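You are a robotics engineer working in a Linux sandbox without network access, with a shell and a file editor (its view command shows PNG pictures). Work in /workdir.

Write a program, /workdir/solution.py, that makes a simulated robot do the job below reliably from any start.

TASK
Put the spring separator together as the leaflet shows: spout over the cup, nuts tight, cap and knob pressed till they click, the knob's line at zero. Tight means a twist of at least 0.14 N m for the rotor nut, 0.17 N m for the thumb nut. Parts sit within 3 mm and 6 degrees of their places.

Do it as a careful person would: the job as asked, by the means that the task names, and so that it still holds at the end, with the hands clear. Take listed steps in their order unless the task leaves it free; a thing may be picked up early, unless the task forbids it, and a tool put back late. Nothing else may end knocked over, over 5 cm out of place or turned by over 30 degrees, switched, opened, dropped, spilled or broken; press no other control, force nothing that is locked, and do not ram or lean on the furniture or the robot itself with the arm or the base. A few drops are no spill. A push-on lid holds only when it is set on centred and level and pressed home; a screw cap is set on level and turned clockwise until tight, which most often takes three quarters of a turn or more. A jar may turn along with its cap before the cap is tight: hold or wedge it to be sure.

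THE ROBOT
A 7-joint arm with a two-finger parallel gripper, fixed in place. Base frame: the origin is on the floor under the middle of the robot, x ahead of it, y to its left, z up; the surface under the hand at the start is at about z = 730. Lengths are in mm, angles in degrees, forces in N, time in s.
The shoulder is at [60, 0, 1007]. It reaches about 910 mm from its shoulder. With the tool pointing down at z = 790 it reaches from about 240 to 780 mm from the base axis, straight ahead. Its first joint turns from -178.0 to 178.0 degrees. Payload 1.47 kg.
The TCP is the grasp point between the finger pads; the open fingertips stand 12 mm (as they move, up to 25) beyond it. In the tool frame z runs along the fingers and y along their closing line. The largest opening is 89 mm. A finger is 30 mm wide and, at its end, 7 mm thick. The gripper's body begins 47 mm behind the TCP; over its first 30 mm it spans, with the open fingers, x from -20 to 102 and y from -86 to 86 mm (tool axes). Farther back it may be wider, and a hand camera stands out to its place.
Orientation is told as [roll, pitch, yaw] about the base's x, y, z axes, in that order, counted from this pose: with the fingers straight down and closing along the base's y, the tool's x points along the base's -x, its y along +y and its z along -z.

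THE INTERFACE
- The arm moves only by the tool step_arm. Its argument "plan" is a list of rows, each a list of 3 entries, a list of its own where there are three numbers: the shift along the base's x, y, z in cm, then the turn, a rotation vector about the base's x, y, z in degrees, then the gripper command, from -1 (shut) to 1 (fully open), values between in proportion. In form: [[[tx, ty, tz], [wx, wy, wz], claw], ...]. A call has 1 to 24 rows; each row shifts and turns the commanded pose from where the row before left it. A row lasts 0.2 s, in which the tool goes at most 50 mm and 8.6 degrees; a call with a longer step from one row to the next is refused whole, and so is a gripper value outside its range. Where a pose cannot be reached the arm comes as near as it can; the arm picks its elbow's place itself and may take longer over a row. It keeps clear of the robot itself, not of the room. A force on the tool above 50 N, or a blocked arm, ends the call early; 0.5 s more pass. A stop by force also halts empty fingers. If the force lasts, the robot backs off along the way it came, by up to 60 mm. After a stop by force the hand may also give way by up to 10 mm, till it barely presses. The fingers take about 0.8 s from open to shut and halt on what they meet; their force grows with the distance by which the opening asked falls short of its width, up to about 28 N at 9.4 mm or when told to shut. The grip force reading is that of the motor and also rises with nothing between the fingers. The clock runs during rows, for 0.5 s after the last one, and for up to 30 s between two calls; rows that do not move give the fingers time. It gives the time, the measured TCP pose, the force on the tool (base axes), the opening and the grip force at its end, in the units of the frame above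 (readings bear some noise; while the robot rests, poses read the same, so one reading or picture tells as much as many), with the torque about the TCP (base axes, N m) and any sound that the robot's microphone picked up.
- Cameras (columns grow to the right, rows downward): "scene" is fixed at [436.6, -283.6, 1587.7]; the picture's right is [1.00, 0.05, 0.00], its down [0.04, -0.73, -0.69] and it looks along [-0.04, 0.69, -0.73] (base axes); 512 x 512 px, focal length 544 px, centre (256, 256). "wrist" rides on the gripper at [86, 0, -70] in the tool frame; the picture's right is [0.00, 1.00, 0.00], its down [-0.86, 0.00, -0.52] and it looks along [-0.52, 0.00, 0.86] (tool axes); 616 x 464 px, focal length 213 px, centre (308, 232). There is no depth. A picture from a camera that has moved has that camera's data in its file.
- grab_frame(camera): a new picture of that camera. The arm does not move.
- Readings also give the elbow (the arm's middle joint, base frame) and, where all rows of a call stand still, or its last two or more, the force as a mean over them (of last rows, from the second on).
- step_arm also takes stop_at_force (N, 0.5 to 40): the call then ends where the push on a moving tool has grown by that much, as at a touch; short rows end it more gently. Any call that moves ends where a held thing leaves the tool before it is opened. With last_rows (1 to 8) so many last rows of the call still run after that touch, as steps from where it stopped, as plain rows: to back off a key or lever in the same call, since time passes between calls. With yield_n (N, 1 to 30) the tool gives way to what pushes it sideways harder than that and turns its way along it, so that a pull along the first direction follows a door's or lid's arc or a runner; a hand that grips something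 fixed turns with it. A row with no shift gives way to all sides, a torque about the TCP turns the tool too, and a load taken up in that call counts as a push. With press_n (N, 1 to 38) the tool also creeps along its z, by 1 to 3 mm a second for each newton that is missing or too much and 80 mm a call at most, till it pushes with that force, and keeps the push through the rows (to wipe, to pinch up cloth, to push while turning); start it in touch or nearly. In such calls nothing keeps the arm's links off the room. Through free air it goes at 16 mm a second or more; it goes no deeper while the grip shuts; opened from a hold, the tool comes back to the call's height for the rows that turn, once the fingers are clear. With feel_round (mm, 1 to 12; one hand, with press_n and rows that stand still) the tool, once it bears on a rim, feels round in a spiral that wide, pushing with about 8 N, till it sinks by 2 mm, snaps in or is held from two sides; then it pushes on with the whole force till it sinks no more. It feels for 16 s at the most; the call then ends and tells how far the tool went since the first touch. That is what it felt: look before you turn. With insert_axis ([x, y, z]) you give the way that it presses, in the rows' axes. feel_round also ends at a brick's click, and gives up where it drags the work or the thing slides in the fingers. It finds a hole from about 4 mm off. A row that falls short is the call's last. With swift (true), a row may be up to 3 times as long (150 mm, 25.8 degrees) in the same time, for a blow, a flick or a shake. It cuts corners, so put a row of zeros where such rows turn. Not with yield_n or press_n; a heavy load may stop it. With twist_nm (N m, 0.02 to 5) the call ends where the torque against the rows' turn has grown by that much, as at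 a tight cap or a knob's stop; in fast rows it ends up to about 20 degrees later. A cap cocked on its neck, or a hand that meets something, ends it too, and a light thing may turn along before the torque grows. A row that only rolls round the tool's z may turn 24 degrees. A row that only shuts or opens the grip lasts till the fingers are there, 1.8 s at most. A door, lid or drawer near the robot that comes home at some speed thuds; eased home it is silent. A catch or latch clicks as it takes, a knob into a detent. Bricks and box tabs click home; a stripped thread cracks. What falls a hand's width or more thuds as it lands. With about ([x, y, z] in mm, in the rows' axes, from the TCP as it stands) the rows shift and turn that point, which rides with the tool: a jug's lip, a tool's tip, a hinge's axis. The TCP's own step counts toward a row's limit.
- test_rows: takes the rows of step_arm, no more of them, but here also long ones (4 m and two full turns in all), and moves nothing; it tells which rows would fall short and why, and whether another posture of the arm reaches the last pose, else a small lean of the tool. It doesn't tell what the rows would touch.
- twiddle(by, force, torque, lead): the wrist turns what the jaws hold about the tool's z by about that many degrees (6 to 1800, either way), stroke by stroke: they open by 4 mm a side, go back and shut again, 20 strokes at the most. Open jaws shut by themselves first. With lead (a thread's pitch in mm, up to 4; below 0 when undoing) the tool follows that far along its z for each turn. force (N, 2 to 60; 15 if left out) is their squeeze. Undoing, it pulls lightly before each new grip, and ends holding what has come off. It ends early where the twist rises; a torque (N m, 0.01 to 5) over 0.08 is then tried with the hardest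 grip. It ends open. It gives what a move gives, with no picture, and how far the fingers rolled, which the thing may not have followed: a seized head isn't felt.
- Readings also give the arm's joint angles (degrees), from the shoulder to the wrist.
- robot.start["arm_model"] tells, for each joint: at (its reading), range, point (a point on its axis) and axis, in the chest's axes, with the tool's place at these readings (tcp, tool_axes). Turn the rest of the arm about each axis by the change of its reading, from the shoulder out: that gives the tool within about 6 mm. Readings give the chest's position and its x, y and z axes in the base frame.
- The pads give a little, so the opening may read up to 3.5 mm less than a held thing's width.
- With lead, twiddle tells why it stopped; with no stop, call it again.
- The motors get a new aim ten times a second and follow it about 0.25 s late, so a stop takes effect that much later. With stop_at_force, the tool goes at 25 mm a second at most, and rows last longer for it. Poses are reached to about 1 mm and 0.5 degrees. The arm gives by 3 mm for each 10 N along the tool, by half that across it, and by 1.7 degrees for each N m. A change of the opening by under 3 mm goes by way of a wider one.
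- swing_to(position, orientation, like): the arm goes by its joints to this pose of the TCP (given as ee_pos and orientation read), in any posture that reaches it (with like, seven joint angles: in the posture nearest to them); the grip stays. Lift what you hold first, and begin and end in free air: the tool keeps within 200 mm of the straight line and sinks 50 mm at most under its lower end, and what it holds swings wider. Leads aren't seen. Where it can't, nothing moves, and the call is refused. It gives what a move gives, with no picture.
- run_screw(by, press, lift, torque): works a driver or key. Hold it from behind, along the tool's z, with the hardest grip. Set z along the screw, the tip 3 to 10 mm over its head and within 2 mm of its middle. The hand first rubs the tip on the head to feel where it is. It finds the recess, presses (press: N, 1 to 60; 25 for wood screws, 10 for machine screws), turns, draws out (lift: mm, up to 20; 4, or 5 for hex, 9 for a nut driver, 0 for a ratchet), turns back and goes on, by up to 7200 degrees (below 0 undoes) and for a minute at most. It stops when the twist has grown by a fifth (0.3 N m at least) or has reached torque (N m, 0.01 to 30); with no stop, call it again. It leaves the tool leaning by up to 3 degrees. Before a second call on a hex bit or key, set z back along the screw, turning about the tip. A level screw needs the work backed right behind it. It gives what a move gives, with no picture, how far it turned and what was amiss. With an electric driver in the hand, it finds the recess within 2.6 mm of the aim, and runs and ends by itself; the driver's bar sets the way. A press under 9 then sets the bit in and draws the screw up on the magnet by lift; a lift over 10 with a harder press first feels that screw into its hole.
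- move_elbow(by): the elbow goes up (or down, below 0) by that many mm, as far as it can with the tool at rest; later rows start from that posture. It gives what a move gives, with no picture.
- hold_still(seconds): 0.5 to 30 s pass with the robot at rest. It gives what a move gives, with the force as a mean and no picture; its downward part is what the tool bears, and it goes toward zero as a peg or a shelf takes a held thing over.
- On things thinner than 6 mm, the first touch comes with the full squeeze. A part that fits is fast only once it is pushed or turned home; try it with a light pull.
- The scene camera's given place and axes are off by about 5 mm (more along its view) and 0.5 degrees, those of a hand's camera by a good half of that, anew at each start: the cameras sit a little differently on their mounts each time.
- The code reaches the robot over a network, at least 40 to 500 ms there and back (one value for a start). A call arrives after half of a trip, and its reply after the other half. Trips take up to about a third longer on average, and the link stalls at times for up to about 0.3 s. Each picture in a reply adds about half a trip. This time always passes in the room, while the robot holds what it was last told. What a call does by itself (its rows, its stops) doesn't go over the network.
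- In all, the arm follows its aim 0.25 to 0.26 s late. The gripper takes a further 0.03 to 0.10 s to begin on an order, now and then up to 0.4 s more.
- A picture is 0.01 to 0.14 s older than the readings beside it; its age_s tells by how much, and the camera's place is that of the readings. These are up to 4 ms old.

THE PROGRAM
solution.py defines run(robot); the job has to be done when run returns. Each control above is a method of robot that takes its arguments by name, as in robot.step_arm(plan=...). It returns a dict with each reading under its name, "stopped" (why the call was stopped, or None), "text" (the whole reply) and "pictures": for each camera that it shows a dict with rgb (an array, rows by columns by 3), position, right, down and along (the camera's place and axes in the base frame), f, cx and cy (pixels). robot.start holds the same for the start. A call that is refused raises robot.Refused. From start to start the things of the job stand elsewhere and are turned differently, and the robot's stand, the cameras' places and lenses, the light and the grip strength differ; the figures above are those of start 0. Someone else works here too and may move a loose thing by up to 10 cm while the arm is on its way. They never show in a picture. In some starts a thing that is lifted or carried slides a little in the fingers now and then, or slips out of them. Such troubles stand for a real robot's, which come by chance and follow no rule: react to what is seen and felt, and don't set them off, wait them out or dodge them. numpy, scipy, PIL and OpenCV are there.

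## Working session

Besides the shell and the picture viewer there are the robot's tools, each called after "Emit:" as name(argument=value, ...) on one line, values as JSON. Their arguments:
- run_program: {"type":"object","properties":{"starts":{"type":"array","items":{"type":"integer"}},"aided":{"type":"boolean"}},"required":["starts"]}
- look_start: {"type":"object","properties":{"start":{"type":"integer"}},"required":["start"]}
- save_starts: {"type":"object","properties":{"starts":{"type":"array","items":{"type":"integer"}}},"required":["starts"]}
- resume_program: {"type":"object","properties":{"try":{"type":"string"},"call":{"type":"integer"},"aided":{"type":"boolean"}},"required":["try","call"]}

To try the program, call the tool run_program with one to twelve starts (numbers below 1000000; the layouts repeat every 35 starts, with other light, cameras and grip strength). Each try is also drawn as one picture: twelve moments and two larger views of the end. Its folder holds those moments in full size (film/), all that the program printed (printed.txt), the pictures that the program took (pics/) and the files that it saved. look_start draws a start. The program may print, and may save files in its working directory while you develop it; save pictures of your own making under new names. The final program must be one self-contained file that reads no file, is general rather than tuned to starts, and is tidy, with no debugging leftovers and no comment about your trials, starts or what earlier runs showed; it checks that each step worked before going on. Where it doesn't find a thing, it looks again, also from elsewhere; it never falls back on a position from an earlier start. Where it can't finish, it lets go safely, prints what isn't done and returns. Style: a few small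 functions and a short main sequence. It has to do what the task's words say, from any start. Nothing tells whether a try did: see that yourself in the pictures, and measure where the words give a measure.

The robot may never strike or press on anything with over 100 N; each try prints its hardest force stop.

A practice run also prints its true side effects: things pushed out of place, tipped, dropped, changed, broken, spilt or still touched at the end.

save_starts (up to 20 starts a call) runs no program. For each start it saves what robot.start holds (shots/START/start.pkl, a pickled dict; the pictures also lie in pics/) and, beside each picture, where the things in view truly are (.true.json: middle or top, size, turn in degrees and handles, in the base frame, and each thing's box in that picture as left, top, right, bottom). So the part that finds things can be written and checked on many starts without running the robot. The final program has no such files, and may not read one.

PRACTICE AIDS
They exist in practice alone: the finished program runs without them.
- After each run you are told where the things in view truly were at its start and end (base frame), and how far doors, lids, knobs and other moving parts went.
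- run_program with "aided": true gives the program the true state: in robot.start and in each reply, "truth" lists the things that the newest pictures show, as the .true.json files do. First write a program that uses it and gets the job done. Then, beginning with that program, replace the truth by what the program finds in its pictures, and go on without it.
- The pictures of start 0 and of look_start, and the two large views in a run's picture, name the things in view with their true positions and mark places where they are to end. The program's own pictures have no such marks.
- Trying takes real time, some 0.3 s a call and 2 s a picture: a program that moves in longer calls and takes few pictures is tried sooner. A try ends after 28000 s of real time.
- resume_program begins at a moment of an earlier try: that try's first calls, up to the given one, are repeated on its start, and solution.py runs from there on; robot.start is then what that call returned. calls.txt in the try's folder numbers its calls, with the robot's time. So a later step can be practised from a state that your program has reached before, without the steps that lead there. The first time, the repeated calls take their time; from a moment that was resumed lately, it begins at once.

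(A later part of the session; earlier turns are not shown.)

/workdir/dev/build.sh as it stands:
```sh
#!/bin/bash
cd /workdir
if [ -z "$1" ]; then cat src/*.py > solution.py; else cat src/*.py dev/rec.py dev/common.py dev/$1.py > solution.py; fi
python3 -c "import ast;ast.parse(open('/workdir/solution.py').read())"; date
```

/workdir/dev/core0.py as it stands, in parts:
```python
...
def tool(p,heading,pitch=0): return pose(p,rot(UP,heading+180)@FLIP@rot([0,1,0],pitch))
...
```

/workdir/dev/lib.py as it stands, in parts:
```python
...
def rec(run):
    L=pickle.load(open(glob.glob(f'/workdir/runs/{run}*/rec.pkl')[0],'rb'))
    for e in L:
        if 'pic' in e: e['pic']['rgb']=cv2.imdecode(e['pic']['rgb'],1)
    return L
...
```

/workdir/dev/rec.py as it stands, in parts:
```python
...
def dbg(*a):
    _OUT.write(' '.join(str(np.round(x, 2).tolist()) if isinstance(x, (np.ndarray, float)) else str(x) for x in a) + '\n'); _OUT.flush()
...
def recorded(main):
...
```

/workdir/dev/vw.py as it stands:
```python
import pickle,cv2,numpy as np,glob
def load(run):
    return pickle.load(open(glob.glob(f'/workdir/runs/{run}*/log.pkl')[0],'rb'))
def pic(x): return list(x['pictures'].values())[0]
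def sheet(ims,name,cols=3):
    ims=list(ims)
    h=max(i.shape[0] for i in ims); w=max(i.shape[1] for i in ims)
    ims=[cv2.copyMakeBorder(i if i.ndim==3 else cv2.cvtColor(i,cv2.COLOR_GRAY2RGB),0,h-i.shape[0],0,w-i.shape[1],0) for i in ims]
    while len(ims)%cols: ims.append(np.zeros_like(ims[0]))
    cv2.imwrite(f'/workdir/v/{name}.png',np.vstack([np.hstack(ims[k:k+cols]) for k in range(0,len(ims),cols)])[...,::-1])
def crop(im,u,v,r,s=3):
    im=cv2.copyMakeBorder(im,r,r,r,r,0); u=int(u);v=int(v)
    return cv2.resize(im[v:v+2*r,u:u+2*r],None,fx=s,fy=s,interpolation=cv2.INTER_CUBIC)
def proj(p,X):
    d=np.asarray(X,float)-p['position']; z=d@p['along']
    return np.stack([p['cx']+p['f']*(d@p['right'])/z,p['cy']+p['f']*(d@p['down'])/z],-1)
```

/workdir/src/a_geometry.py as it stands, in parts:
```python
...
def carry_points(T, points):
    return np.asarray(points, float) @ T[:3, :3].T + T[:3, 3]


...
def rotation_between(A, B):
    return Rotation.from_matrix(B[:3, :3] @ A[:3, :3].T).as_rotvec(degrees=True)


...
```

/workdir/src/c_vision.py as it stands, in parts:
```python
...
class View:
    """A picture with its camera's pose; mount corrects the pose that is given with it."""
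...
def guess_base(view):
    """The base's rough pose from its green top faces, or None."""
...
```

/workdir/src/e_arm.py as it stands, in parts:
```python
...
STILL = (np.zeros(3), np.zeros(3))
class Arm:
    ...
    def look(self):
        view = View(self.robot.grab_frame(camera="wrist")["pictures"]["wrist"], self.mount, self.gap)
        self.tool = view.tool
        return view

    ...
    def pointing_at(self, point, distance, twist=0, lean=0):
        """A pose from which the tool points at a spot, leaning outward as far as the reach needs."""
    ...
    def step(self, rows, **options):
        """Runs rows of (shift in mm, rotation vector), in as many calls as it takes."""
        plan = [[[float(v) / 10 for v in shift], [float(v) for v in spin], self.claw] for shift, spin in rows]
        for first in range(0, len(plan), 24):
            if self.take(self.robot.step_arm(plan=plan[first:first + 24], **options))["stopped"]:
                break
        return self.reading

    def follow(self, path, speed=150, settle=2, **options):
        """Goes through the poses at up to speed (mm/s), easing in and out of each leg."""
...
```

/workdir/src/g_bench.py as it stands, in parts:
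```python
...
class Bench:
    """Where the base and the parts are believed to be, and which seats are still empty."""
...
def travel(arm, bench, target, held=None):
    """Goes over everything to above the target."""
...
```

```bash
cd /workdir; for s in 0 2 11 34; do echo == $s; grep -v "picture\|identify" runs/010_start$s/dbg.txt | awk '/PLAN knob/{p=1} /no click/{print; exit} p' | cut -c1-230 | tail -32; tail -1 runs/010_start$s/dbg.txt; done | cut -c1-200
```

```text
== 0
   #30 move_elbow {'by': 100} t85.7 p[406.8, 177.3, 1011.1] y-153 F[-0.7, -0.3, -0.2] M[-0.01, 0.0, 0.0] g35.5/0.1 j3=-18 out of reach, approached as far as the arm can: row 1
   #31 15  t89.3 p[529.0, 318.5, 1010.8] y-171 F[0.0, 0.05, 0.02] M[0.01, 0.0, 0.01] g35.5/0.1 j3=-17 
see knob [-0.01, -0.21] 4.96 0.74 0.69 84
   #33 24 {'stop_at_force': 5} t94.9 p[528.7, 317.6, 893.4] y-168 F[1.0, -0.8, 1.2] M[0.0, -0.01, -0.02] g35.5/0.1 j3=-15 
   #34 24 {'stop_at_force': 5} t100.4 p[529.1, 317.7, 780.7] y-166 F[0.0, -0.5, -0.1] M[0.03, 0.04, -0.01] g35.5/0.1 j3=-13 
   #35 1 {'stop_at_force': 5} t101.2 p[529.1, 317.7, 780.9] y-166 F[-0.04, 0.46, 0.19] M[-0.01, 0.01, -0.01] g35.5/0.0 j3=-13 
see knob [0.1, -0.08] 1.4 0.61 0.69 84
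   #37 7 {'stop_at_force': 5} t103.4 p[528.5, 317.8, 757.2] y-164 F[0.2, 0.01, -0.08] M[0.02, 0.04, -0.01] g35.5/0.0 j3=-12 
   #38 3  t104.7 p[528.5, 317.8, 757.3] y-164 F[0.09, 0.21, 0.05] M[-0.04, 0.01, 0.02] g35.5/0.1 j3=-12 
   #39 1  t105.9 p[528.5, 317.8, 757.3] y-164 F[-0.05, 0.13, -0.17] M[-0.03, 0.01, -0.01] g23.9/28.1 j3=-12 
gap 23.9 24.2
   #41 5 {'stop_at_force': 10} t107.7 p[528.8, 317.8, 769.5] y-164 F[-0.13, -0.1, -0.08] M[0.0, 0.0, -0.01] g23.9/28.0 j3=-12 
   #42 move_elbow {'by': 100} t108.6 p[528.8, 317.8, 769.5] y-164 F[-0.2, -0.2, -0.1] M[0.0, -0.03, -0.02] g23.9/27.8 j3=-12 out of reach, approached as far as the arm can: row 1
   #43 19  t113.0 p[372.4, 408.0, 931.5] y-165 F[-0.13, 0.21, -0.38] M[0.02, 0.02, 0.02] g23.9/27.7 j3=-7 
slide [-0.31, 0.11] 0.68 50
   truth-belief [0.64, -0.31, -0.29] yaw -1.8 tilt 0 0.3
base [0.08, -0.27] -0.08 0.56 401
   #45 24 {'stop_at_force': 5} t118.7 p[371.5, 407.0, 816.6] y-165 F[0.2, -0.3, -0.1] M[-0.02, -0.01, -0.02] g23.9/28.2 j3=-8 
   #46 7 {'stop_at_force': 5} t120.8 p[371.7, 407.3, 792.8] y-165 F[0.13, 0.0, -0.15] M[-0.01, 0.01, 0.01] g23.9/27.9 j3=-8 
slide [0.07, 0.03] 0.67 50
   truth-belief [0.14, -0.47, -0.58] yaw -2.0 tilt 0 0.2
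base [-0.33, -0.21] -0.1 0.46 179
   #48 4 {'stop_at_force': 5} t122.4 p[372.7, 407.5, 785.4] y-165 F[-0.03, 0.1, -0.04] M[0.02, 0.0, -0.01] g23.9/27.3 j3=-8 
   #49 3  t123.7 p[371.4, 407.3, 785.5] y-165 F[0.04, -0.09, -0.18] M[0.0, -0.03, -0.01] g23.9/28.2 j3=-8 
   #50 3  t124.9 p[372.5, 407.3, 785.3] y-165 F[-0.16, 0.34, 0.03] M[-0.02, 0.0, 0.0] g23.9/28.1 j3=-8 
   #51 3  t126.1 p[372.5, 407.3, 785.2] y-165 F[-0.14, -0.21, -0.11] M[-0.02, -0.04, 0.01] g23.9/27.9 j3=-7 
   #52 15 {'stop_at_force': 3.5} t129.0 p[371.8, 407.3, 774.0] y-165 F[-1.0, -0.2, -1.2] M[0.04, 0.03, -0.07] g23.9/27.9 j3=-7 heard: snap | stopped in row 11: FORCE
lowered -1.3 [-0.3, -0.06]
   #53 14 {'stop_at_force': 14} t131.8 p[371.8, 407.3, 774.0] y-165 F[-0.6, 0.0, 0.5] M[0.01, -0.04, -0.01] g23.9/28.4 j3=-7 stopped in row 11: FORCE
   #54 17 {'stop_at_force': 22} t135.2 p[371.9, 407.3, 773.9] y-165 F[-0.1, 0.1, -1.1] M[0.01, 0.01, -0.04] g23.9/27.7 j3=-7 stopped in row 14: FORCE
   #55 21 {'stop_at_force': 30} t140.0 p[372.8, 407.7, 771.2] y-165 F[-6.7, -8.17, 24.4] M[-0.23, 0.16, -0.05] g23.9/27.9 j3=-7 
TROUBLE no click was heard
real 644.37 cpu 252.09
== 2
   #69 3  t154.4 p[444.6, 477.9, 781.3] y-45 F[0.08, -0.2, 0.08] M[-0.01, -0.01, 0.0] g24.5/27.7 j3=8 
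   #70 12 {'stop_at_force': 3.5} t155.7 p[444.6, 478.2, 780.2] y-45 F[0.2, 0.1, 0.4] M[-0.04, 0.0, -0.02] g24.5/28.4 j3=8 stopped in row 3: FORCE
lowered 5.06 [-1.23, 1.03]
   #71 4  t157.2 p[443.5, 478.8, 781.1] y-45 F[0.1, 0.12, -0.03] M[0.02, -0.02, 0.0] g24.5/27.7 j3=8 
   #72 3  t158.4 p[443.3, 479.4, 782.0] y-45 F[-0.1, 0.11, -0.07] M[-0.01, 0.0, 0.02] g24.5/27.9 j3=8 
   #73 3  t159.6 p[442.1, 479.0, 780.5] y-45 F[0.16, 0.06, -0.08] M[-0.01, 0.03, 0.01] g24.5/27.9 j3=8 
   #74 3  t160.8 p[443.6, 479.6, 781.6] y-45 F[0.23, -0.12, 0.08] M[0.0, 0.0, -0.04] g24.5/28.3 j3=8 
   #75 12 {'stop_at_force': 3.5} t162.5 p[443.4, 479.1, 779.2] y-45 F[0.1, -0.4, -0.1] M[-0.01, 0.03, -0.04] g24.5/28.1 j3=8 stopped in row 5: FORCE
lowered 4.06 [0.26, 0.82]
   #76 4  t163.9 p[444.8, 479.2, 780.7] y-45 F[0.08, 0.08, -0.35] M[-0.04, 0.0, 0.0] g24.5/28.4 j3=8 
   #77 3  t165.1 p[444.5, 478.7, 780.9] y-45 F[0.26, 0.22, -0.03] M[0.0, -0.01, -0.01] g24.5/28.1 j3=8 
   #78 3  t166.4 p[445.7, 478.8, 780.6] y-45 F[0.14, 0.07, -0.13] M[0.0, -0.02, 0.02] g24.5/27.5 j3=8 
   #79 3  t167.6 p[444.7, 478.8, 780.4] y-45 F[-0.34, 0.07, -0.03] M[0.01, -0.02, -0.01] g24.5/27.7 j3=8 
   #80 11 {'stop_at_force': 3.5} t168.8 p[444.7, 478.9, 780.2] y-45 F[0.2, -0.2, 0.1] M[-0.01, 0.02, -0.01] g24.5/27.6 j3=8 stopped in row 3: FORCE
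lowered 5.06 [-0.81, 1.59]
   #81 4  t170.2 p[443.8, 477.4, 781.4] y-45 F[0.25, 0.04, -0.09] M[-0.01, 0.04, 0.01] g24.5/27.9 j3=8 
   #82 3  t171.5 p[443.7, 477.3, 781.3] y-45 F[0.08, -0.08, -0.11] M[0.01, 0.0, 0.03] g24.5/28.0 j3=8 
   #83 12 {'stop_at_force': 3.5} t173.1 p[443.5, 477.9, 779.3] y-45 F[0.4, 0.2, 0.1] M[-0.01, 0.01, -0.01] g24.5/27.7 j3=8 stopped in row 5: FORCE
lowered 4.16 [-0.66, 0.04]
   #84 4  t174.6 p[444.6, 479.0, 780.2] y-44 F[-0.08, 0.06, 0.0] M[-0.02, 0.02, 0.0] g24.5/27.8 j3=8 
   #85 3  t175.8 p[444.5, 480.0, 780.5] y-45 F[0.19, 0.06, -0.15] M[0.01, 0.02, 0.01] g24.5/27.8 j3=8 
   #86 3  t177.0 p[443.8, 478.9, 780.5] y-45 F[-0.02, 0.1, -0.12] M[0.01, 0.01, 0.01] g24.5/27.8 j3=8 
   #87 3  t178.2 p[443.8, 480.0, 780.1] y-45 F[-0.13, -0.14, 0.34] M[0.02, -0.01, 0.0] g24.5/28.4 j3=8 
   #88 11 {'stop_at_force': 3.5} t179.6 p[443.9, 479.9, 779.9] y-45 F[-1.1, -0.4, 1.3] M[-0.01, 0.04, 0.0] g24.5/28.1 j3=8 stopped in row 4: FORCE
lowered 4.76 [0.47, 1.74]
   #89 4  t181.0 p[443.0, 478.3, 781.0] y-45 F[-0.35, 0.09, 0.21] M[0.02, 0.0, 0.02] g24.5/27.9 j3=8 
   #90 12 {'stop_at_force': 3.5} t183.8 p[442.3, 478.4, 771.2] y-45 F[-0.9, 0.3, 1.2] M[-0.02, -0.01, 0.0] g24.5/27.9 j3=8 stopped in row 11: FORCE
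lowered -3.94 [0.56, -0.42]
   #91 14 {'stop_at_force': 14} t186.7 p[442.4, 478.6, 771.2] y-45 F[-0.1, -0.7, -0.3] M[-0.02, 0.04, 0.01] g24.5/27.7 j3=8 stopped in row 11: FORCE
   #92 17 {'stop_at_force': 22} t190.6 p[442.4, 478.7, 771.1] y-45 F[0.1, -0.8, 0.5] M[0.02, 0.04, -0.01] g24.5/27.7 j3=9 stopped in row 16: FORCE
   #93 21 {'stop_at_force': 30} t195.4 p[442.6, 478.9, 771.0] y-45 F[-9.06, -12.57, 25.98] M[-0.25, 0.29, -0.04] g24.5/28.1 j3=9 
TROUBLE no click was heard
real 671.45 cpu 248.05
== 11
see knob [0.01, 0.3] 3.19 0.68 0.76 84
   #29 24 {'stop_at_force': 5} t91.9 p[541.9, 173.4, 969.0] y151 F[-0.6, 0.1, 1.2] M[-0.01, 0.02, 0.01] g35.8/0.0 j3=-20 
   #30 24 {'stop_at_force': 5} t97.3 p[541.5, 173.1, 852.3] y152 F[0.4, 0.2, -0.4] M[0.03, -0.01, 0.01] g35.8/0.1 j3=-22 
   #31 16 {'stop_at_force': 5} t101.2 p[542.2, 173.1, 785.4] y152 F[-0.18, 0.0, -0.25] M[-0.01, 0.01, -0.01] g35.8/0.1 j3=-19 
see knob [0.17, -0.46] 0.87 0.68 0.76 83
   #33 8 {'stop_at_force': 5} t103.8 p[541.1, 172.7, 756.1] y154 F[0.25, -0.22, 0.16] M[-0.01, -0.03, -0.01] g35.8/0.1 j3=-17 
   #34 3  t105.1 p[542.6, 173.3, 757.6] y153 F[0.19, 0.04, 0.14] M[0.01, -0.02, -0.02] g35.8/0.0 j3=-17 
   #35 3  t106.4 p[540.7, 172.2, 758.6] y154 F[-0.14, -0.14, -0.24] M[0.0, 0.02, -0.03] g35.8/0.1 j3=-17 
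   #36 3  t107.6 p[541.3, 172.1, 757.6] y154 F[0.01, -0.17, 0.17] M[0.0, -0.02, 0.02] g35.8/0.1 j3=-17 
   #37 1  t108.7 p[541.4, 172.1, 756.6] y154 F[-0.04, 0.01, -0.21] M[-0.02, 0.04, 0.03] g24.2/23.2 j3=-17 
gap 24.2 24.2
   #39 5 {'stop_at_force': 10} t110.6 p[540.8, 173.6, 768.9] y154 F[0.07, -0.19, 0.0] M[-0.01, 0.01, -0.04] g24.2/23.7 j3=-18 
   #40 move_elbow {'by': 100} t111.6 p[540.8, 173.6, 768.8] y154 F[0.0, -0.2, -1.0] M[-0.01, 0.02, 0.01] g24.2/23.1 j3=-18 out of reach, approached as far as the arm can: row 1
   #41 19  t116.1 p[514.4, 407.4, 932.0] y135 F[0.1, 0.08, -0.36] M[0.0, -0.01, 0.01] g24.2/23.2 j3=-17 
slide [-0.23, -0.06] 0.65 46
   truth-belief [-0.44, -0.3, -0.06] yaw -2.9 tilt 0 0.1
base [0.42, 0.27] 0.04 0.59 375
   #43 24 {'stop_at_force': 5} t122.0 p[514.3, 406.6, 814.5] y135 F[0.4, -0.4, -0.2] M[-0.02, 0.04, -0.01] g24.2/23.2 j3=-15 
   #44 7 {'stop_at_force': 5} t124.1 p[514.3, 408.5, 789.4] y135 F[-0.07, 0.15, 0.0] M[0.0, -0.03, -0.01] g24.2/23.0 j3=-14 
slide [-0.03, 0.08] 0.56 46
   truth-belief [0.07, -0.12, -0.09] yaw -2.9 tilt 0 0.1
base [0.01, 0.45] -0.16 0.49 180
   #46 4 {'stop_at_force': 5} t125.9 p[513.8, 406.6, 784.8] y136 F[0.28, 0.14, -0.11] M[-0.01, -0.01, 0.03] g24.2/23.2 j3=-14 
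   #47 3  t127.2 p[513.3, 406.7, 783.7] y135 F[0.12, -0.34, -0.13] M[-0.01, -0.01, 0.02] g24.2/22.9 j3=-14 
   #48 3  t128.4 p[514.4, 406.6, 785.0] y135 F[-0.1, -0.01, -0.12] M[-0.01, 0.0, -0.04] g24.2/22.7 j3=-14 
   #49 3  t129.7 p[513.4, 407.1, 784.8] y135 F[0.31, -0.13, -0.15] M[0.01, -0.01, -0.01] g24.2/22.9 j3=-14 
   #50 15 {'stop_at_force': 3.5} t132.3 p[514.0, 407.2, 774.5] y136 F[-1.0, 0.3, 1.0] M[-0.03, 0.0, -0.02] g24.2/23.1 j3=-14 stopped in row 10: FORCE
lowered 0.07 [0.11, -0.09]
   #51 14 {'stop_at_force': 14} t135.8 p[513.7, 407.3, 773.1] y135 F[-6.03, -4.11, 11.86] M[-0.18, 0.11, -0.12] g24.2/23.4 j3=-14 heard: snap
   #52 17 {'stop_at_force': 22} t139.9 p[513.8, 407.1, 771.2] y135 F[-12.56, -10.63, 27.14] M[-0.24, 0.35, -0.03] g24.2/23.0 j3=-14 
   #53 21 {'stop_at_force': 30} t142.8 p[513.8, 407.1, 771.2] y135 F[-2.8, -3.0, 4.5] M[-0.02, 0.04, -0.02] g24.2/23.0 j3=-13 stops so far: 1, the hardest at 51 N | stopped in row 12: the force on the
TROUBLE no click was heard
real 596.83 cpu 243.27
== 34
   #60 7 {'stop_at_force': 5} t169.7 p[688.0, 353.4, 757.8] y-150 F[0.1, 0.09, -0.43] M[0.02, 0.0, -0.03] g36.1/0.1 j3=-3 
   #61 3  t170.9 p[688.7, 353.4, 759.3] y-150 F[0.34, -0.36, 0.23] M[-0.03, 0.01, 0.0] g36.1/0.0 j3=-3 
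   #62 3  t172.2 p[687.5, 353.9, 758.3] y-150 F[-0.31, 0.12, 0.03] M[-0.03, 0.01, 0.02] g36.1/0.1 j3=-3 
   #63 3  t173.5 p[688.8, 353.5, 758.4] y-150 F[0.18, 0.17, -0.31] M[0.02, -0.02, 0.0] g36.1/0.0 j3=-3 
   #64 1  t174.8 p[688.8, 353.5, 758.4] y-150 F[0.09, -0.08, 0.19] M[-0.02, 0.02, 0.01] g23.9/27.9 j3=-3 
gap 23.9 24.2
   #66 5 {'stop_at_force': 10} t176.6 p[688.5, 353.2, 771.3] y-150 F[-0.32, -0.04, 0.03] M[0.02, 0.0, 0.02] g23.9/28.0 j3=-3 
   #67 19  t181.1 p[443.9, 406.3, 931.5] y-165 F[-0.4, 0.17, 0.04] M[0.02, -0.04, -0.01] g23.9/27.7 j3=-6 
slide [0.01, 0.24] 0.81 52
   truth-belief [0.55, 0.35, -0.34] yaw -3.2 tilt 0 0.3
base [-0.17, 0.02] -0.05 0.62 416
   #69 24 {'stop_at_force': 5} t187.0 p[443.7, 406.6, 811.9] y-165 F[0.0, 0.6, -0.6] M[0.0, -0.02, -0.01] g23.9/27.8 j3=-5 
   #70 6 {'stop_at_force': 5} t188.8 p[443.6, 407.1, 791.2] y-165 F[-0.14, 0.15, -0.26] M[-0.01, -0.04, 0.0] g23.9/27.7 j3=-5 
slide [0.07, -0.02] 0.76 52
   truth-belief [-0.1, 0.63, 0.26] yaw -2.7 tilt 0 0.2
base [-0.21, 0.17] -0.09 0.54 191
   #72 3 {'stop_at_force': 5} t190.4 p[443.5, 406.9, 786.7] y-165 F[-0.14, -0.03, -0.29] M[-0.01, -0.04, 0.01] g23.9/28.6 j3=-5 
   #73 3  t191.7 p[442.7, 407.3, 786.7] y-165 F[-0.39, -0.03, 0.17] M[0.0, -0.02, 0.0] g23.9/27.9 j3=-4 
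   #74 3  t192.9 p[444.0, 407.0, 785.7] y-165 F[0.22, 0.11, 0.16] M[0.01, 0.02, 0.0] g23.9/27.5 j3=-5 
   #75 3  t194.2 p[443.9, 406.7, 787.8] y-165 F[0.21, -0.11, -0.07] M[-0.02, -0.03, -0.02] g23.9/28.3 j3=-5 
   #76 16 {'stop_at_force': 3.5} t196.2 p[442.9, 406.3, 784.0] y-165 F[-0.4, 1.1, 0.4] M[0.02, 0.01, 0.01] g23.9/27.7 j3=-4 stopped in row 7: FORCE
lowered 7.51 [-0.05, 0.38]
   #77 4  t197.6 p[443.3, 406.0, 785.4] y-165 F[-0.11, -0.11, -0.33] M[0.0, -0.04, -0.02] g23.9/27.9 j3=-4 
   #78 3  t198.9 p[442.5, 407.3, 785.4] y-165 F[0.19, 0.12, 0.28] M[-0.01, -0.01, 0.01] g23.9/27.9 j3=-4 
   #79 3  t200.1 p[441.9, 406.0, 785.1] y-165 F[0.23, -0.08, -0.13] M[0.0, 0.02, -0.01] g23.9/27.9 j3=-4 
   #80 3  t201.4 p[441.9, 406.1, 785.1] y-165 F[0.15, -0.03, -0.18] M[-0.02, 0.0, -0.03] g23.9/27.6 j3=-4 
   #81 14 {'stop_at_force': 3.5} t204.2 p[443.0, 407.3, 775.2] y-165 F[2.7, 3.5, -2.2] M[0.09, -0.01, 0.0] g23.9/27.7 j3=-4 heard: snap | stopped in row 11: FORCE
lowered -1.29 [-0.26, -0.6]
   #82 14 {'stop_at_force': 14} t207.7 p[442.9, 407.3, 775.2] y-165 F[-0.99, -0.57, 11.57] M[-0.06, 0.04, -0.11] g23.9/27.5 j3=-4 
   #83 17 {'stop_at_force': 22} t211.8 p[443.9, 408.1, 772.2] y-165 F[-5.97, -7.74, 27.72] M[-0.13, 0.24, -0.12] g23.9/27.4 j3=-4 
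   #84 21 {'stop_at_force': 30} t215.3 p[444.0, 408.1, 772.1] y-165 F[0.7, -2.9, 4.6] M[-0.04, 0.09, 0.04] g23.9/28.2 j3=-4 heard: pop | stops so far: 1, the hardest at 52 N | stopped in row 15: the f
TROUBLE no click was heard
real 537.67 cpu 190.12
```

```bash
cd /workdir/dev; cat > err.py <<'E'
from lib import *
import sys
L=rec(sys.argv[1]); cmd=None
for e in L[int(sys.argv[2]):int(sys.argv[3])]:
    if 'pic' in e:
        v=View(e['pic']); print('    pic',np.round(v.tool[:3,3]-p,2)); continue
    p=np.array(e['ee_pos'])
    if e['call']=='step_arm' and cmd is not None:
        d=sum(np.array(r[0]) for r in e['args']['plan'])*10; cmd=cmd+d
        print(e['n'],len(e['args']['plan']),'move',np.round(d,1),'err',np.round(p-cmd,1),'step err',np.round(p-last-d,1),'STOP' if e['stopped'] else '', e['joint angles'])
        if e['stopped']: cmd=p
    else: cmd=p; print(e['n'],e['call'])
    last=p
E
python3 err.py 010_start11 26 52; python3 err.py 010_start34 54 82; grep -v "picture\|identify" ../runs/010_start2/dbg.txt | awk '/PLAN knob/{p=1} p' | grep -v "^   #" | head -24
```

```text
27 step_arm
    pic [ 0.04  0.7  -0.1 ]
29 24 move [-1.000e-01 -3.000e-01 -1.188e+02] err [0.1 0.4 0.1] step err [0.1 0.4 0.1]  [38.1, 8.6, -19.5, 106.7, 3.2, 65.4, 46.8]
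30 24 move [-1.000e-01 -3.000e-01 -1.188e+02] err [-0.2  0.4  2.1] step err [-0.3 -0.   2.1]  [40.2, 17.3, -21.7, 116.4, 8.6, 48.0, 42.1]
31 16 move [ -0.1  -0.2 -69.3] err [0.6 0.6 4.5] step err [0.8 0.2 2.4]  [38.0, 24.8, -18.9, 118.3, 12.6, 38.9, 38.4]
    pic [ 0.26 -0.11 -0.08]
33 8 move [ -0.9  -0.2 -27.8] err [0.4 0.4 3. ] step err [-0.2 -0.2 -1.5]  [36.7, 28.3, -17.2, 118.7, 14.3, 34.9, 36.3]
34 3 move [0.5 0.1 1.4] err [1.4 0.9 3.1] step err [1.  0.5 0.1]  [36.8, 28.4, -17.3, 118.3, 14.3, 35.3, 36.8]
35 3 move [-1.  -0.5 -0.1] err [0.5 0.4 4.2] step err [-0.9 -0.6  1.1]  [36.8, 27.9, -17.3, 118.9, 14.1, 35.2, 36.4]
36 3 move [ 0.9  0.6 -1.1] err [ 0.2 -0.3  4.2] step err [-0.3 -0.7  0.1]  [37.1, 28.0, -17.4, 119.1, 13.9, 34.5, 36.6]
37 1 move [0. 0. 0.] err [ 0.3 -0.3  3.2] step err [ 0.1  0.  -1. ]  [37.0, 28.1, -17.4, 119.1, 13.9, 34.3, 36.6]
    pic [0.39 0.03 0.02]
39 5 move [ 0.  0. 12.] err [-0.3  1.2  3.5] step err [-0.6  1.5  0.3]  [37.6, 26.5, -17.9, 119.2, 13.1, 35.8, 37.3]
40 move_elbow
41 19 move [-27.1 233.7 161.8] err [0.7 0.1 1.4] step err [0.7 0.1 1.4]  [54.9, 30.0, -17.0, 83.3, 8.8, 68.0, 81.6]
    pic [ 0.57 -0.01  0.51]
43 24 move [  -1.    -0.2 -117.6] err [ 1.6 -0.5  1.4] step err [ 0.9 -0.6  0.1]  [53.9, 37.4, -14.9, 91.4, 11.0, 52.6, 80.2]
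44 7 move [ -0.2  -0.  -24.5] err [1.8 1.4 0.8] step err [ 0.2  1.9 -0.6]  [53.6, 40.0, -14.3, 91.7, 11.6, 49.8, 80.0]
    pic [0.25 0.17 0.11]
46 4 move [-0.7 -1.5 -5.1] err [1.9 1.  1.3] step err [ 0.2 -0.4  0.5]  [53.4, 40.1, -14.1, 92.3, 11.6, 49.0, 79.3]
47 3 move [0.1 0.6 0. ] err [1.4 0.4 0.2] step err [-0.6 -0.5 -1.1]  [53.7, 40.1, -14.3, 92.6, 11.5, 48.7, 79.9]
48 3 move [0.6 0.5 1.1] err [ 1.9 -0.2  0.4] step err [ 0.5 -0.6  0.2]  [53.6, 40.1, -14.3, 92.4, 11.4, 48.8, 79.8]
49 3 move [-0.5  0.6 -0.2] err [ 1.5 -0.3  0.4] step err [-0.5 -0.1  0. ]  [53.7, 40.0, -14.3, 92.5, 11.4, 48.8, 79.9]
50 15 move [  0.5   0.1 -15.4] err [ 1.6 -0.3  5.5] step err [ 0.1 -0.   5.1] STOP [53.2, 41.2, -13.8, 92.2, 11.8, 48.0, 79.3]
51 14 move [ 0.   0.  -8.9] err [-0.3  0.1  7.5] step err [-0.3  0.1  7.5]  [53.3, 41.4, -13.8, 92.1, 11.8, 47.9, 79.5]
52 17 move [  0.    0.  -11.7] err [-0.2 -0.1 17.3] step err [ 0.1 -0.2  9.8]  [53.0, 41.7, -13.6, 92.0, 12.0, 47.8, 79.2]
55 step_arm
    pic [ 0.   -0.47 -0.54]
57 24 move [   0.7    1.5 -119.9] err [-0.8  1.3 -2.2] step err [-0.8  1.3 -2.2]  [32.2, 55.1, -5.2, 53.2, 4.4, 66.0, 4.7]
58 18 move [  0.5   1.  -79.9] err [-2.1  3.2 -1.6] step err [-1.3  1.8  0.5]  [31.8, 62.4, -4.1, 52.8, 4.1, 60.7, 2.5]
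    pic [ 0.03 -0.57  0.12]
60 7 move [  1.9  -3.1 -22.3] err [-2.2  2.5 -2.2] step err [-0.1 -0.7 -0.6]  [30.9, 64.5, -3.2, 52.6, 3.6, 58.8, -1.9]
61 3 move [0.2 0.1 0.7] err [-1.7  2.4 -1.4] step err [ 0.5 -0.1  0.8]  [31.0, 65.2, -3.4, 51.1, 3.3, 60.0, -1.6]
62 3 move [-0.5  0.1 -0.8] err [-2.4  2.8 -1.6] step err [-0.7  0.4 -0.2]  [30.9, 64.4, -3.2, 52.8, 3.5, 58.8, -1.8]
63 3 move [ 0.7 -0.4  0.2] err [-1.7  2.9 -1.7] step err [ 0.6  0.  -0.1]  [31.0, 65.2, -3.4, 51.2, 3.3, 59.9, -1.6]
64 1 move [0. 0. 0.] err [-1.7  2.9 -1.7] step err [0. 0. 0.]  [31.0, 65.2, -3.4, 51.2, 3.3, 59.9, -1.6]
    pic [-0.03 -0.54  0.04]
66 5 move [ 0.  0. 12.] err [-2.   2.6 -0.8] step err [-0.3 -0.3  0.9]  [31.0, 63.7, -3.4, 51.9, 3.2, 60.6, -1.6]
67 19 move [-245.1   53.4  161.2] err [-1.6  2.3 -1.8] step err [ 0.5 -0.3 -1. ]  [52.8, 16.6, -5.9, 102.6, -0.9, 58.0, 32.3]
    pic [ 0.06 -0.27  0.27]
69 24 move [  -0.5    0.7 -119.4] err [-1.3  1.9 -2. ] step err [ 0.3 -0.4 -0.2]  [51.8, 26.2, -4.8, 110.0, -0.2, 40.6, 32.9]
70 6 move [ -0.1   0.1 -19.9] err [-1.3  2.3 -2.8] step err [-0.   0.4 -0.8]  [51.6, 28.4, -4.6, 110.4, -0.1, 38.0, 33.0]
    pic [-0.03 -0.4   0.03]
72 3 move [-0.2  0.1 -4.7] err [-1.1  2.  -2.5] step err [ 0.1 -0.3  0.2]  [51.6, 29.0, -4.6, 110.5, -0.1, 37.4, 32.9]
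73 3 move [-0.2 -0.1  0. ] err [-1.8  2.5 -2.5] step err [-0.6  0.5  0. ]  [51.1, 29.0, -4.1, 110.3, 0.4, 37.7, 32.0]
74 3 move [ 0.6 -0.5  0. ] err [-1.1  2.8 -3.5] step err [ 0.7  0.2 -1. ]  [51.6, 29.3, -4.6, 110.0, -0.3, 38.0, 32.7]
75 3 move [-0.7 -0.2  1. ] err [-0.5  2.7 -2.4] step err [ 0.6 -0.1  1.1]  [51.5, 28.8, -4.6, 110.4, -0.1, 37.6, 32.9]
76 16 move [ -0.6   0.1 -16.3] err [-1.   2.2 10.1] step err [-0.4 -0.5 12.5] STOP [51.4, 29.1, -4.4, 110.7, 0.0, 37.0, 32.8]
77 4 move [-0.6  0.2  1.5] err [ 1.  -0.5 -0.1] step err [ 1.  -0.5 -0.1]  [51.5, 29.2, -4.4, 110.2, -0.3, 37.9, 32.6]
78 3 move [-1.   0.5  0. ] err [ 1.2  0.3 -0.1] step err [0.2 0.8 0. ]  [51.6, 29.3, -4.4, 110.1, -0.3, 38.0, 32.7]
79 3 move [-0.2 -0.8  0. ] err [ 0.8 -0.2 -0.4] step err [-0.4 -0.5 -0.3]  [51.5, 28.9, -4.4, 110.9, 0.0, 37.1, 32.9]
80 3 move [0.4 0.5 0.3] err [ 0.5 -0.6 -0.7] step err [-0.4 -0.4 -0.3]  [51.5, 28.9, -4.4, 110.9, 0.0, 37.1, 32.9]
81 14 move [  0.4   0.4 -13.6] err [1.2 0.2 3. ] step err [0.7 0.8 3.7] STOP [51.5, 30.4, -4.4, 110.3, -0.2, 36.4, 33.2]
82 14 move [ 0.   0.  -8.9] err [-0.1  0.   8.9] step err [-0.1  0.   8.9]  [51.7, 30.5, -4.5, 110.3, -0.4, 36.3, 33.3]
PLAN knob 0.0 0.0 24.2 180.0 -36.24 83.83
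see knob [-0.96, -0.11] 7.56 0.53 0.49 84
see knob [1.31, 0.09] -11.98 0.56 0.49 84
gap 24.5 24.2
slide [0.23, 0.55] 0.39 52
   truth-belief [0.52, 0.82, 0.06] yaw 1.9 tilt 0 0.3
base [-0.07, -0.17] -0.03 0.36 395
slide [-0.04, -0.34] 0.46 53
   truth-belief [0.24, 0.58, -0.12] yaw 1.9 tilt 0 0.2
base [-0.37, 0.09] 0.09 0.37 153
lowered 6.66 [-0.1, -0.25]
lowered 8.06 [-0.45, 0.38]
lowered 6.96 [0.68, -0.32]
lowered 4.26 [-0.52, 0.61]
lowered 5.06 [-1.23, 1.03]
lowered 4.06 [0.26, 0.82]
lowered 5.06 [-0.81, 1.59]
lowered 4.16 [-0.66, 0.04]
lowered 4.76 [0.47, 1.74]
lowered -3.94 [0.56, -0.42]
TROUBLE no click was heard
base [-0.02, 0.17] -0.02 0.4 349
base [-0.02, 0.17] -0.02 0.4 349
TROUBLE no knob is to be seen
```

```bash
cd /workdir; cat > dev/e7.py <<'E'
def main(robot):
    arm=Arm(robot); base=guess_base(View(robot.start["pictures"]["scene"])); bench=Bench(base)
    T=arm.pointing_at(carry_points(base,(0,-100,0)),200,30,0)
    travel(arm,bench,T); arm.follow([T])
    rng=np.random.default_rng(1)
    v=arm.look()
    def go(tag,rows,**o):
        nonlocal v
        r=arm.step(rows,**o); w=arm.look(); d=sum(np.array(x[0]) for x in rows)
        dbg('X',tag,'cmd',d,'err',w.tool[:3,3]-v.tool[:3,3]-d,'rot',rotation_between(v.tool,w.tool),'read',np.array(r['ee_pos'])-w.tool[:3,3]); v=w
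    for k in range(3): go('still',[STILL]*2)
    for k in range(8): go('tiny',[(rng.normal(0,.3,3),np.zeros(3))]+[STILL]*2)
    for k in range(8): go('small',[(rng.normal(0,1,3),np.zeros(3))]+[STILL]*2)
    for k in range(6): go('small0',[(rng.normal(0,1,3),np.zeros(3))])
    for k in range(6): go('down',[(np.array([0,0,-1.2]),np.zeros(3))]*8,stop_at_force=4)
    for k in range(6): go('updown',[(np.array([0,0,2.]),np.zeros(3))]*2+[(np.array([0,0,-1.]),np.zeros(3))]*4)
    for k in range(6): go('big',[(np.array([0,0,10.]),np.zeros(3))]*1+[STILL]*2)
    for k in range(4): go('tinyrot',[(np.zeros(3),rng.normal(0,.3,3))]+[STILL]*2)
run=recorded(main)
E
dev/build.sh e7
```

```text
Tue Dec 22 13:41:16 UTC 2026
```

Emit:
run_program(starts=[11,34], aided=true)

```text
start 11: the program ran to its end; ended at 89 s after 98 calls; force stops 0; side effects: none; picture: runs/011_start11/film.png
truly, at the start (base frame, mm): spacer ring middle [266.0, 459.0, 735.0], turned -59.0 degrees; rotor middle [367.0, 375.0, 743.0], turned 122.0 degrees; rotor paddle middle [447.0, 281.0, 749.0], turned 35.0 degrees; rotor paddle middle [465.0, 254.0, 749.0], turned 35.0 degrees; rotor paddle middle [483.0, 228.0, 749.0], turned 35.0 degrees; rotor paddle middle [501.0, 201.0, 749.0], turned 35.0 degrees; liner ring middle [296.0, 571.0, 750.0], turned 54.0 degrees; catch cup middle [533.0, 317.0, 750.0], turned 149.0 degrees; separator drum middle [373.0, 754.0, 774.0], turned 177.0 degrees; drum lid middle [773.0, 388.0, 744.0], turned -75.0 degrees; hopper middle [725.0, 240.0, 756.0], turned -27.0 degrees; rotor nut middle [202.0, 542.0, 741.0], turned -125.0 degrees; thumb nut middle [601.0, 340.0, 738.0], turned 81.0 degrees; thumb nut middle [668.0, 461.0, 738.0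], turned -47.0 degrees; hopper cap middle [619.0, 251.0, 742.0], turned -45.0 degrees; speed knob middle [541.0, 173.0, 738.0], turned -29.0 degrees
truly, at the end (base frame, mm): spacer ring middle [266.0, 459.0, 735.0], turned -59.0 degrees; rotor middle [367.0, 375.0, 743.0], turned 122.0 degrees; rotor paddle middle [447.0, 281.0, 749.0], turned 35.0 degrees; rotor paddle middle [465.0, 254.0, 749.0], turned 35.0 degrees; rotor paddle middle [483.0, 228.0, 749.0], turned 35.0 degrees; rotor paddle middle [501.0, 201.0, 749.0], turned 35.0 degrees; liner ring middle [296.0, 571.0, 750.0], turned 54.0 degrees; catch cup middle [533.0, 317.0, 750.0], turned 149.0 degrees; separator drum middle [373.0, 754.0, 774.0], turned 177.0 degrees; drum lid middle [773.0, 388.0, 744.0], turned -75.0 degrees; hopper middle [725.0, 240.0, 756.0], turned -27.0 degrees; rotor nut middle [202.0, 542.0, 741.0], turned -125.0 degrees; thumb nut middle [601.0, 340.0, 738.0], turned 81.0 degrees; thumb nut middle [668.0, 461.0, 738.0], turned -47.0 degrees; hopper cap middle [619.0, 251.0, 742.0], turned -45.0 degrees; speed knob middle [541.0, 173.0, 738.0], turned -29.0 degrees

start 34: the program ran to its end; ended at 84 s after 97 calls; force stops 0; side effects: none; picture: runs/011_start34/film.png
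truly, at the start (base frame, mm): spacer ring middle [260.0, 488.0, 735.0], turned -127.0 degrees; rotor middle [200.0, 583.0, 743.0], turned 13.0 degrees; rotor paddle middle [355.0, 276.0, 749.0], turned 65.0 degrees; rotor paddle middle [384.0, 263.0, 749.0], turned 65.0 degrees; rotor paddle middle [413.0, 249.0, 749.0], turned 65.0 degrees; rotor paddle middle [441.0, 235.0, 749.0], turned 65.0 degrees; liner ring middle [192.0, 805.0, 750.0], turned -108.0 degrees; catch cup middle [494.0, 354.0, 750.0], turned -49.0 degrees; separator drum middle [352.0, 663.0, 774.0], turned -142.0 degrees; drum lid middle [704.0, 451.0, 744.0], turned -153.0 degrees; hopper middle [646.0, 243.0, 756.0], turned -46.0 degrees; rotor nut middle [146.0, 674.0, 741.0], turned -156.0 degrees; thumb nut middle [556.0, 420.0, 738.0], turned 169.0 degrees; thumb nut middle [596.0, 297.0, 738.0], turned -87.0 degrees; hopper cap middle [535.0, 248.0, 742.0], turned -57.0 degrees; speed knob middle [618.0, 348.0, 738.0], turned -25.0 degrees
truly, at the end (base frame, mm): spacer ring middle [260.0, 488.0, 735.0], turned -127.0 degrees; rotor middle [200.0, 583.0, 743.0], turned 13.0 degrees; rotor paddle middle [355.0, 276.0, 749.0], turned 65.0 degrees; rotor paddle middle [384.0, 263.0, 749.0], turned 65.0 degrees; rotor paddle middle [413.0, 249.0, 749.0], turned 65.0 degrees; rotor paddle middle [441.0, 235.0, 749.0], turned 65.0 degrees; catch cup middle [494.0, 354.0, 750.0], turned -49.0 degrees; separator drum middle [352.0, 663.0, 774.0], turned -142.0 degrees; drum lid middle [704.0, 451.0, 744.0], turned -153.0 degrees; hopper middle [646.0, 243.0, 756.0], turned -46.0 degrees; thumb nut middle [556.0, 420.0, 738.0], turned 169.0 degrees; thumb nut middle [596.0, 297.0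, 738.0], turned -87.0 degrees; hopper cap middle [535.0, 248.0, 742.0], turned -57.0 degrees; speed knob middle [618.0, 348.0, 738.0], turned -25.0 degrees; separator base middle [448.0, 498.0, 808.0], turned -45.0 degrees; paddle rest middle [398.0, 256.0, 736.0], turned -25.0 degrees
```

```bash
cd /workdir; grep "^X" runs/011_start11/dbg.txt | cut -c3-; grep "^X" runs/011_start34/dbg.txt | cut -c3- | cut -d'r' -f1-3 | head -20
```

```text
still cmd [0.0, 0.0, 0.0] err [0.01, 0.01, 0.18] rot [0.01, -0.01, -0.0] read [-0.62, -0.07, -0.1]
still cmd [0.0, 0.0, 0.0] err [-0.0, -0.0, 0.0] rot [-0.0, 0.0, 0.0] read [-0.52, -0.07, -0.2]
still cmd [0.0, 0.0, 0.0] err [0.0, -0.0, 0.0] rot [-0.0, 0.0, 0.0] read [-0.62, -0.07, -0.11]
tiny cmd [0.1, 0.25, 0.1] err [-1.09, 0.16, -0.21] rot [0.01, -0.01, -0.0] read [-0.63, 0.03, 0.11]
tiny cmd [-0.39, 0.27, 0.13] err [-0.38, 1.42, -0.02] rot [-0.01, -0.0, 0.02] read [-0.46, -0.16, 0.1]
tiny cmd [-0.16, 0.17, 0.11] err [-0.75, 0.84, -0.02] rot [0.01, 0.0, -0.0] read [-0.15, 0.23, 0.01]
tiny cmd [0.09, 0.01, 0.16] err [-0.09, -0.0, -0.17] rot [0.0, -0.0, -0.0] read [-0.15, 0.12, 0.02]
tiny cmd [-0.22, -0.05, -0.14] err [0.22, 0.05, 0.14] rot [0.0, -0.0, -0.0] read [-0.15, 0.12, 0.02]
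tiny cmd [0.18, 0.01, -0.09] err [-0.18, -0.01, 0.09] rot [-0.0, -0.0, -0.0] read [-0.15, 0.12, 0.01]
tiny cmd [-0.23, -0.08, 0.0] err [0.23, 0.07, 0.0] rot [-0.0, 0.0, 0.0] read [-0.15, 0.13, 0.01]
tiny cmd [-0.08, 0.39, 0.3] err [0.08, -0.39, -0.3] rot [0.0, 0.0, 0.0] read [-0.15, 0.13, 0.01]
small cmd [-2.71, -1.89, -0.17] err [-0.4, 0.68, -0.01] rot [-0.01, 0.01, 0.0] read [-0.14, -0.26, -0.01]
small cmd [-0.42, 0.21, 0.22] err [0.52, -0.22, -0.22] rot [-0.0, -0.0, -0.0] read [-0.24, -0.26, -0.01]
small cmd [2.12, -1.11, -0.38] err [-0.32, 0.24, 0.25] rot [0.02, -0.01, -0.0] read [-0.04, 0.02, 0.02]
small cmd [2.04, 0.65, 0.66] err [-0.45, 0.25, -0.56] rot [-0.0, -0.0, -0.0] read [-0.13, 0.02, 0.32]
small cmd [-0.51, -1.65, 0.17] err [0.94, 0.45, 0.03] rot [0.0, -0.0, 0.01] read [-0.16, -0.18, -0.18]
small cmd [0.11, -1.23, -0.68] err [-0.7, -0.5, 0.62] rot [-0.03, -0.01, -0.0] read [-0.26, -0.15, 0.08]
small cmd [-0.07, -0.94, -0.1] err [0.52, -0.42, 0.26] rot [0.03, 0.02, -0.02] read [-0.21, -0.09, -0.08]
small cmd [0.1, 0.04, -0.51] err [-0.1, -0.04, 0.41] rot [-0.0, 0.0, -0.0] read [-0.21, -0.08, -0.08]
small0 cmd [0.59, 0.89, 0.32] err [-0.59, -0.89, -0.32] rot [0.0, 0.0, 0.0] read [-0.21, -0.08, -0.08]
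small0 cmd [-0.82, 0.73, -0.5] err [-0.05, -0.37, -0.46] rot [-0.03, -0.0, 0.02] read [-0.45, -0.15, -0.22]
small0 cmd [0.88, -1.07, 0.91] err [0.52, 0.71, 0.14] rot [0.03, -0.02, -0.01] read [-0.55, 0.12, -0.18]
small0 cmd [-0.02, -1.25, -0.31] err [-0.57, 0.12, -0.65] rot [-0.02, -0.0, 0.01] read [-0.36, -0.05, -0.21]
small0 cmd [0.05, 0.27, -0.98] err [-0.05, -0.17, 0.98] rot [0.0, -0.0, 0.0] read [-0.37, -0.06, -0.01]
small0 cmd [-1.11, 0.2, -0.47] err [0.1, 0.49, -0.71] rot [-0.01, 0.02, 0.01] read [-0.36, -0.34, -0.03]
down cmd [0.0, 0.0, -9.6] err [0.29, 0.02, -0.32] rot [0.01, 0.0, -0.01] read [-0.35, 0.04, -0.01]
down cmd [0.0, 0.0, -9.6] err [-1.12, 0.9, 0.4] rot [-0.0, -0.0, -0.02] read [-0.33, -0.36, -0.21]
down cmd [0.0, 0.0, -9.6] err [1.38, -0.81, 0.12] rot [-0.01, 0.01, -0.01] read [-0.21, -0.35, -0.03]
down cmd [0.0, 0.0, -9.6] err [-0.69, 0.11, -0.31] rot [0.01, -0.0, 0.01] read [-0.52, 0.35, 0.08]
down cmd [0.0, 0.0, -9.6] err [1.24, -0.28, -0.64] rot [0.02, -0.03, -0.0] read [-0.35, -0.18, 0.02]
down cmd [0.0, 0.0, -9.6] err [-1.45, -0.04, 0.36] rot [-0.03, 0.04, 0.0] read [-0.31, 0.06, -0.24]
updown cmd [0.0, 0.0, 0.0] err [1.33, 0.34, 0.45] rot [0.03, -0.02, 0.0] read [-0.34, -0.37, 0.01]
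updown cmd [0.0, 0.0, 0.0] err [-0.91, -0.02, 0.53] rot [-0.02, 0.0, -0.01] read [-0.42, 0.15, 0.18]
updown cmd [0.0, 0.0, 0.0] err [1.43, -0.08, 0.17] rot [0.02, 0.01, 0.02] read [-0.15, -0.07, -0.19]
updown cmd [0.0, 0.0, 0.0] err [-1.39, 0.68, -1.18] rot [-0.02, -0.0, 0.0] read [-0.16, -0.05, 0.09]
updown cmd [0.0, 0.0, 0.0] err [0.08, -0.17, 1.27] rot [0.02, -0.0, -0.02] read [-0.24, -0.18, 0.02]
updown cmd [0.0, 0.0, 0.0] err [-1.11, 0.58, -1.57] rot [-0.02, 0.01, -0.0] read [-0.03, -0.26, 0.19]
big cmd [0.0, 0.0, 10.0] err [1.11, -0.97, 0.26] rot [0.02, -0.01, 0.0] read [-0.24, 0.11, 0.03]
big cmd [0.0, 0.0, 10.0] err [-0.3, -0.21, -0.28] rot [-0.01, 0.0, 0.0] read [-0.44, -0.28, 0.31]
big cmd [0.0, 0.0, 10.0] err [-0.1, 0.5, -0.29] rot [-0.0, 0.0, -0.0] read [-0.14, -0.17, 0.01]
big cmd [0.0, 0.0, 10.0] err [1.04, -0.7, 0.4] rot [-0.0, -0.01, 0.02] read [-0.18, -0.07, -0.19]
big cmd [0.0, 0.0, 10.0] err [-0.23, -0.22, 0.23] rot [-0.02, 0.02, -0.0] read [-0.05, -0.05, -0.22]
big cmd [0.0, 0.0, 10.0] err [0.09, -0.06, -0.25] rot [0.03, -0.01, -0.01] read [-0.43, -0.28, 0.12]
tinyrot cmd [0.0, 0.0, 0.0] err [0.0, -0.08, -0.08] rot [0.15, 0.47, -0.49] read [-0.43, -0.21, -0.1]
tinyrot cmd [0.0, 0.0, 0.0] err [0.28, 0.83, 1.06] rot [0.03, 0.01, -0.0] read [-0.32, -0.34, 0.04]
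tinyrot cmd [0.0, 0.0, 0.0] err [0.41, 0.04, -0.26] rot [-0.3, 0.63, -0.02] read [-0.63, -0.29, 0.5]
tinyrot cmd [0.0, 0.0, 0.0] err [0.09, 0.71, -0.13] rot [0.46, -0.17, -0.49] read [-0.41, -0.3, 0.13]
still cmd [0.0, 0.0, 0.0] err [-0.0, 0.0, 0.1] 
still cmd [0.0, 0.0, 0.0] err [-0.01, 0.0, 0.0] 
still cmd [0.0, 0.0, 0.0] err [-0.0, -0.0, 0.01] 
tiny cmd [0.1, 0.25, 0.1] err [-0.1, -0.24, -0.11] 
tiny cmd [-0.39, 0.27, 0.13] err [-0.2, 1.1, -0.3] 
tiny cmd [-0.16, 0.17, 0.11] err [0.16, -0.17, -0.11] 
tiny cmd [0.09, 0.01, 0.16] err [-0.08, -0.0, -0.07] 
tiny cmd [-0.22, -0.05, -0.14] err [0.22, 0.05, 0.15] 
tiny cmd [0.18, 0.01, -0.09] err [0.86, -0.27, -0.95] 
tiny cmd [-0.23, -0.08, 0.0] err [0.23, 0.07, -0.1] 
tiny cmd [-0.08, 0.39, 0.3] err [0.08, -0.39, -0.3] 
small cmd [-2.71, -1.89, -0.17] err [0.17, 0.98, 0.97] 
small cmd [-0.42, 0.21, 0.22] err [-1.02, -0.41, 0.59] 
small cmd [2.12, -1.11, -0.38] err [-0.15, -0.42, -0.98] 
small cmd [2.04, 0.65, 0.66] err [0.24, -0.23, 0.41] 
small cmd [-0.51, -1.65, 0.17] err [1.18, 0.45, 0.04] 
small cmd [0.11, -1.23, -0.68] err [-0.52, 0.23, -0.41] 
small cmd [-0.07, -0.94, -0.1] err [-0.23, 0.17, 0.06] 
small cmd [0.1, 0.04, -0.51] err [-0.1, -0.14, 0.51] 
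small0 cmd [0.59, 0.89, 0.32] err [0.33, -1.2, -0.31] 
```

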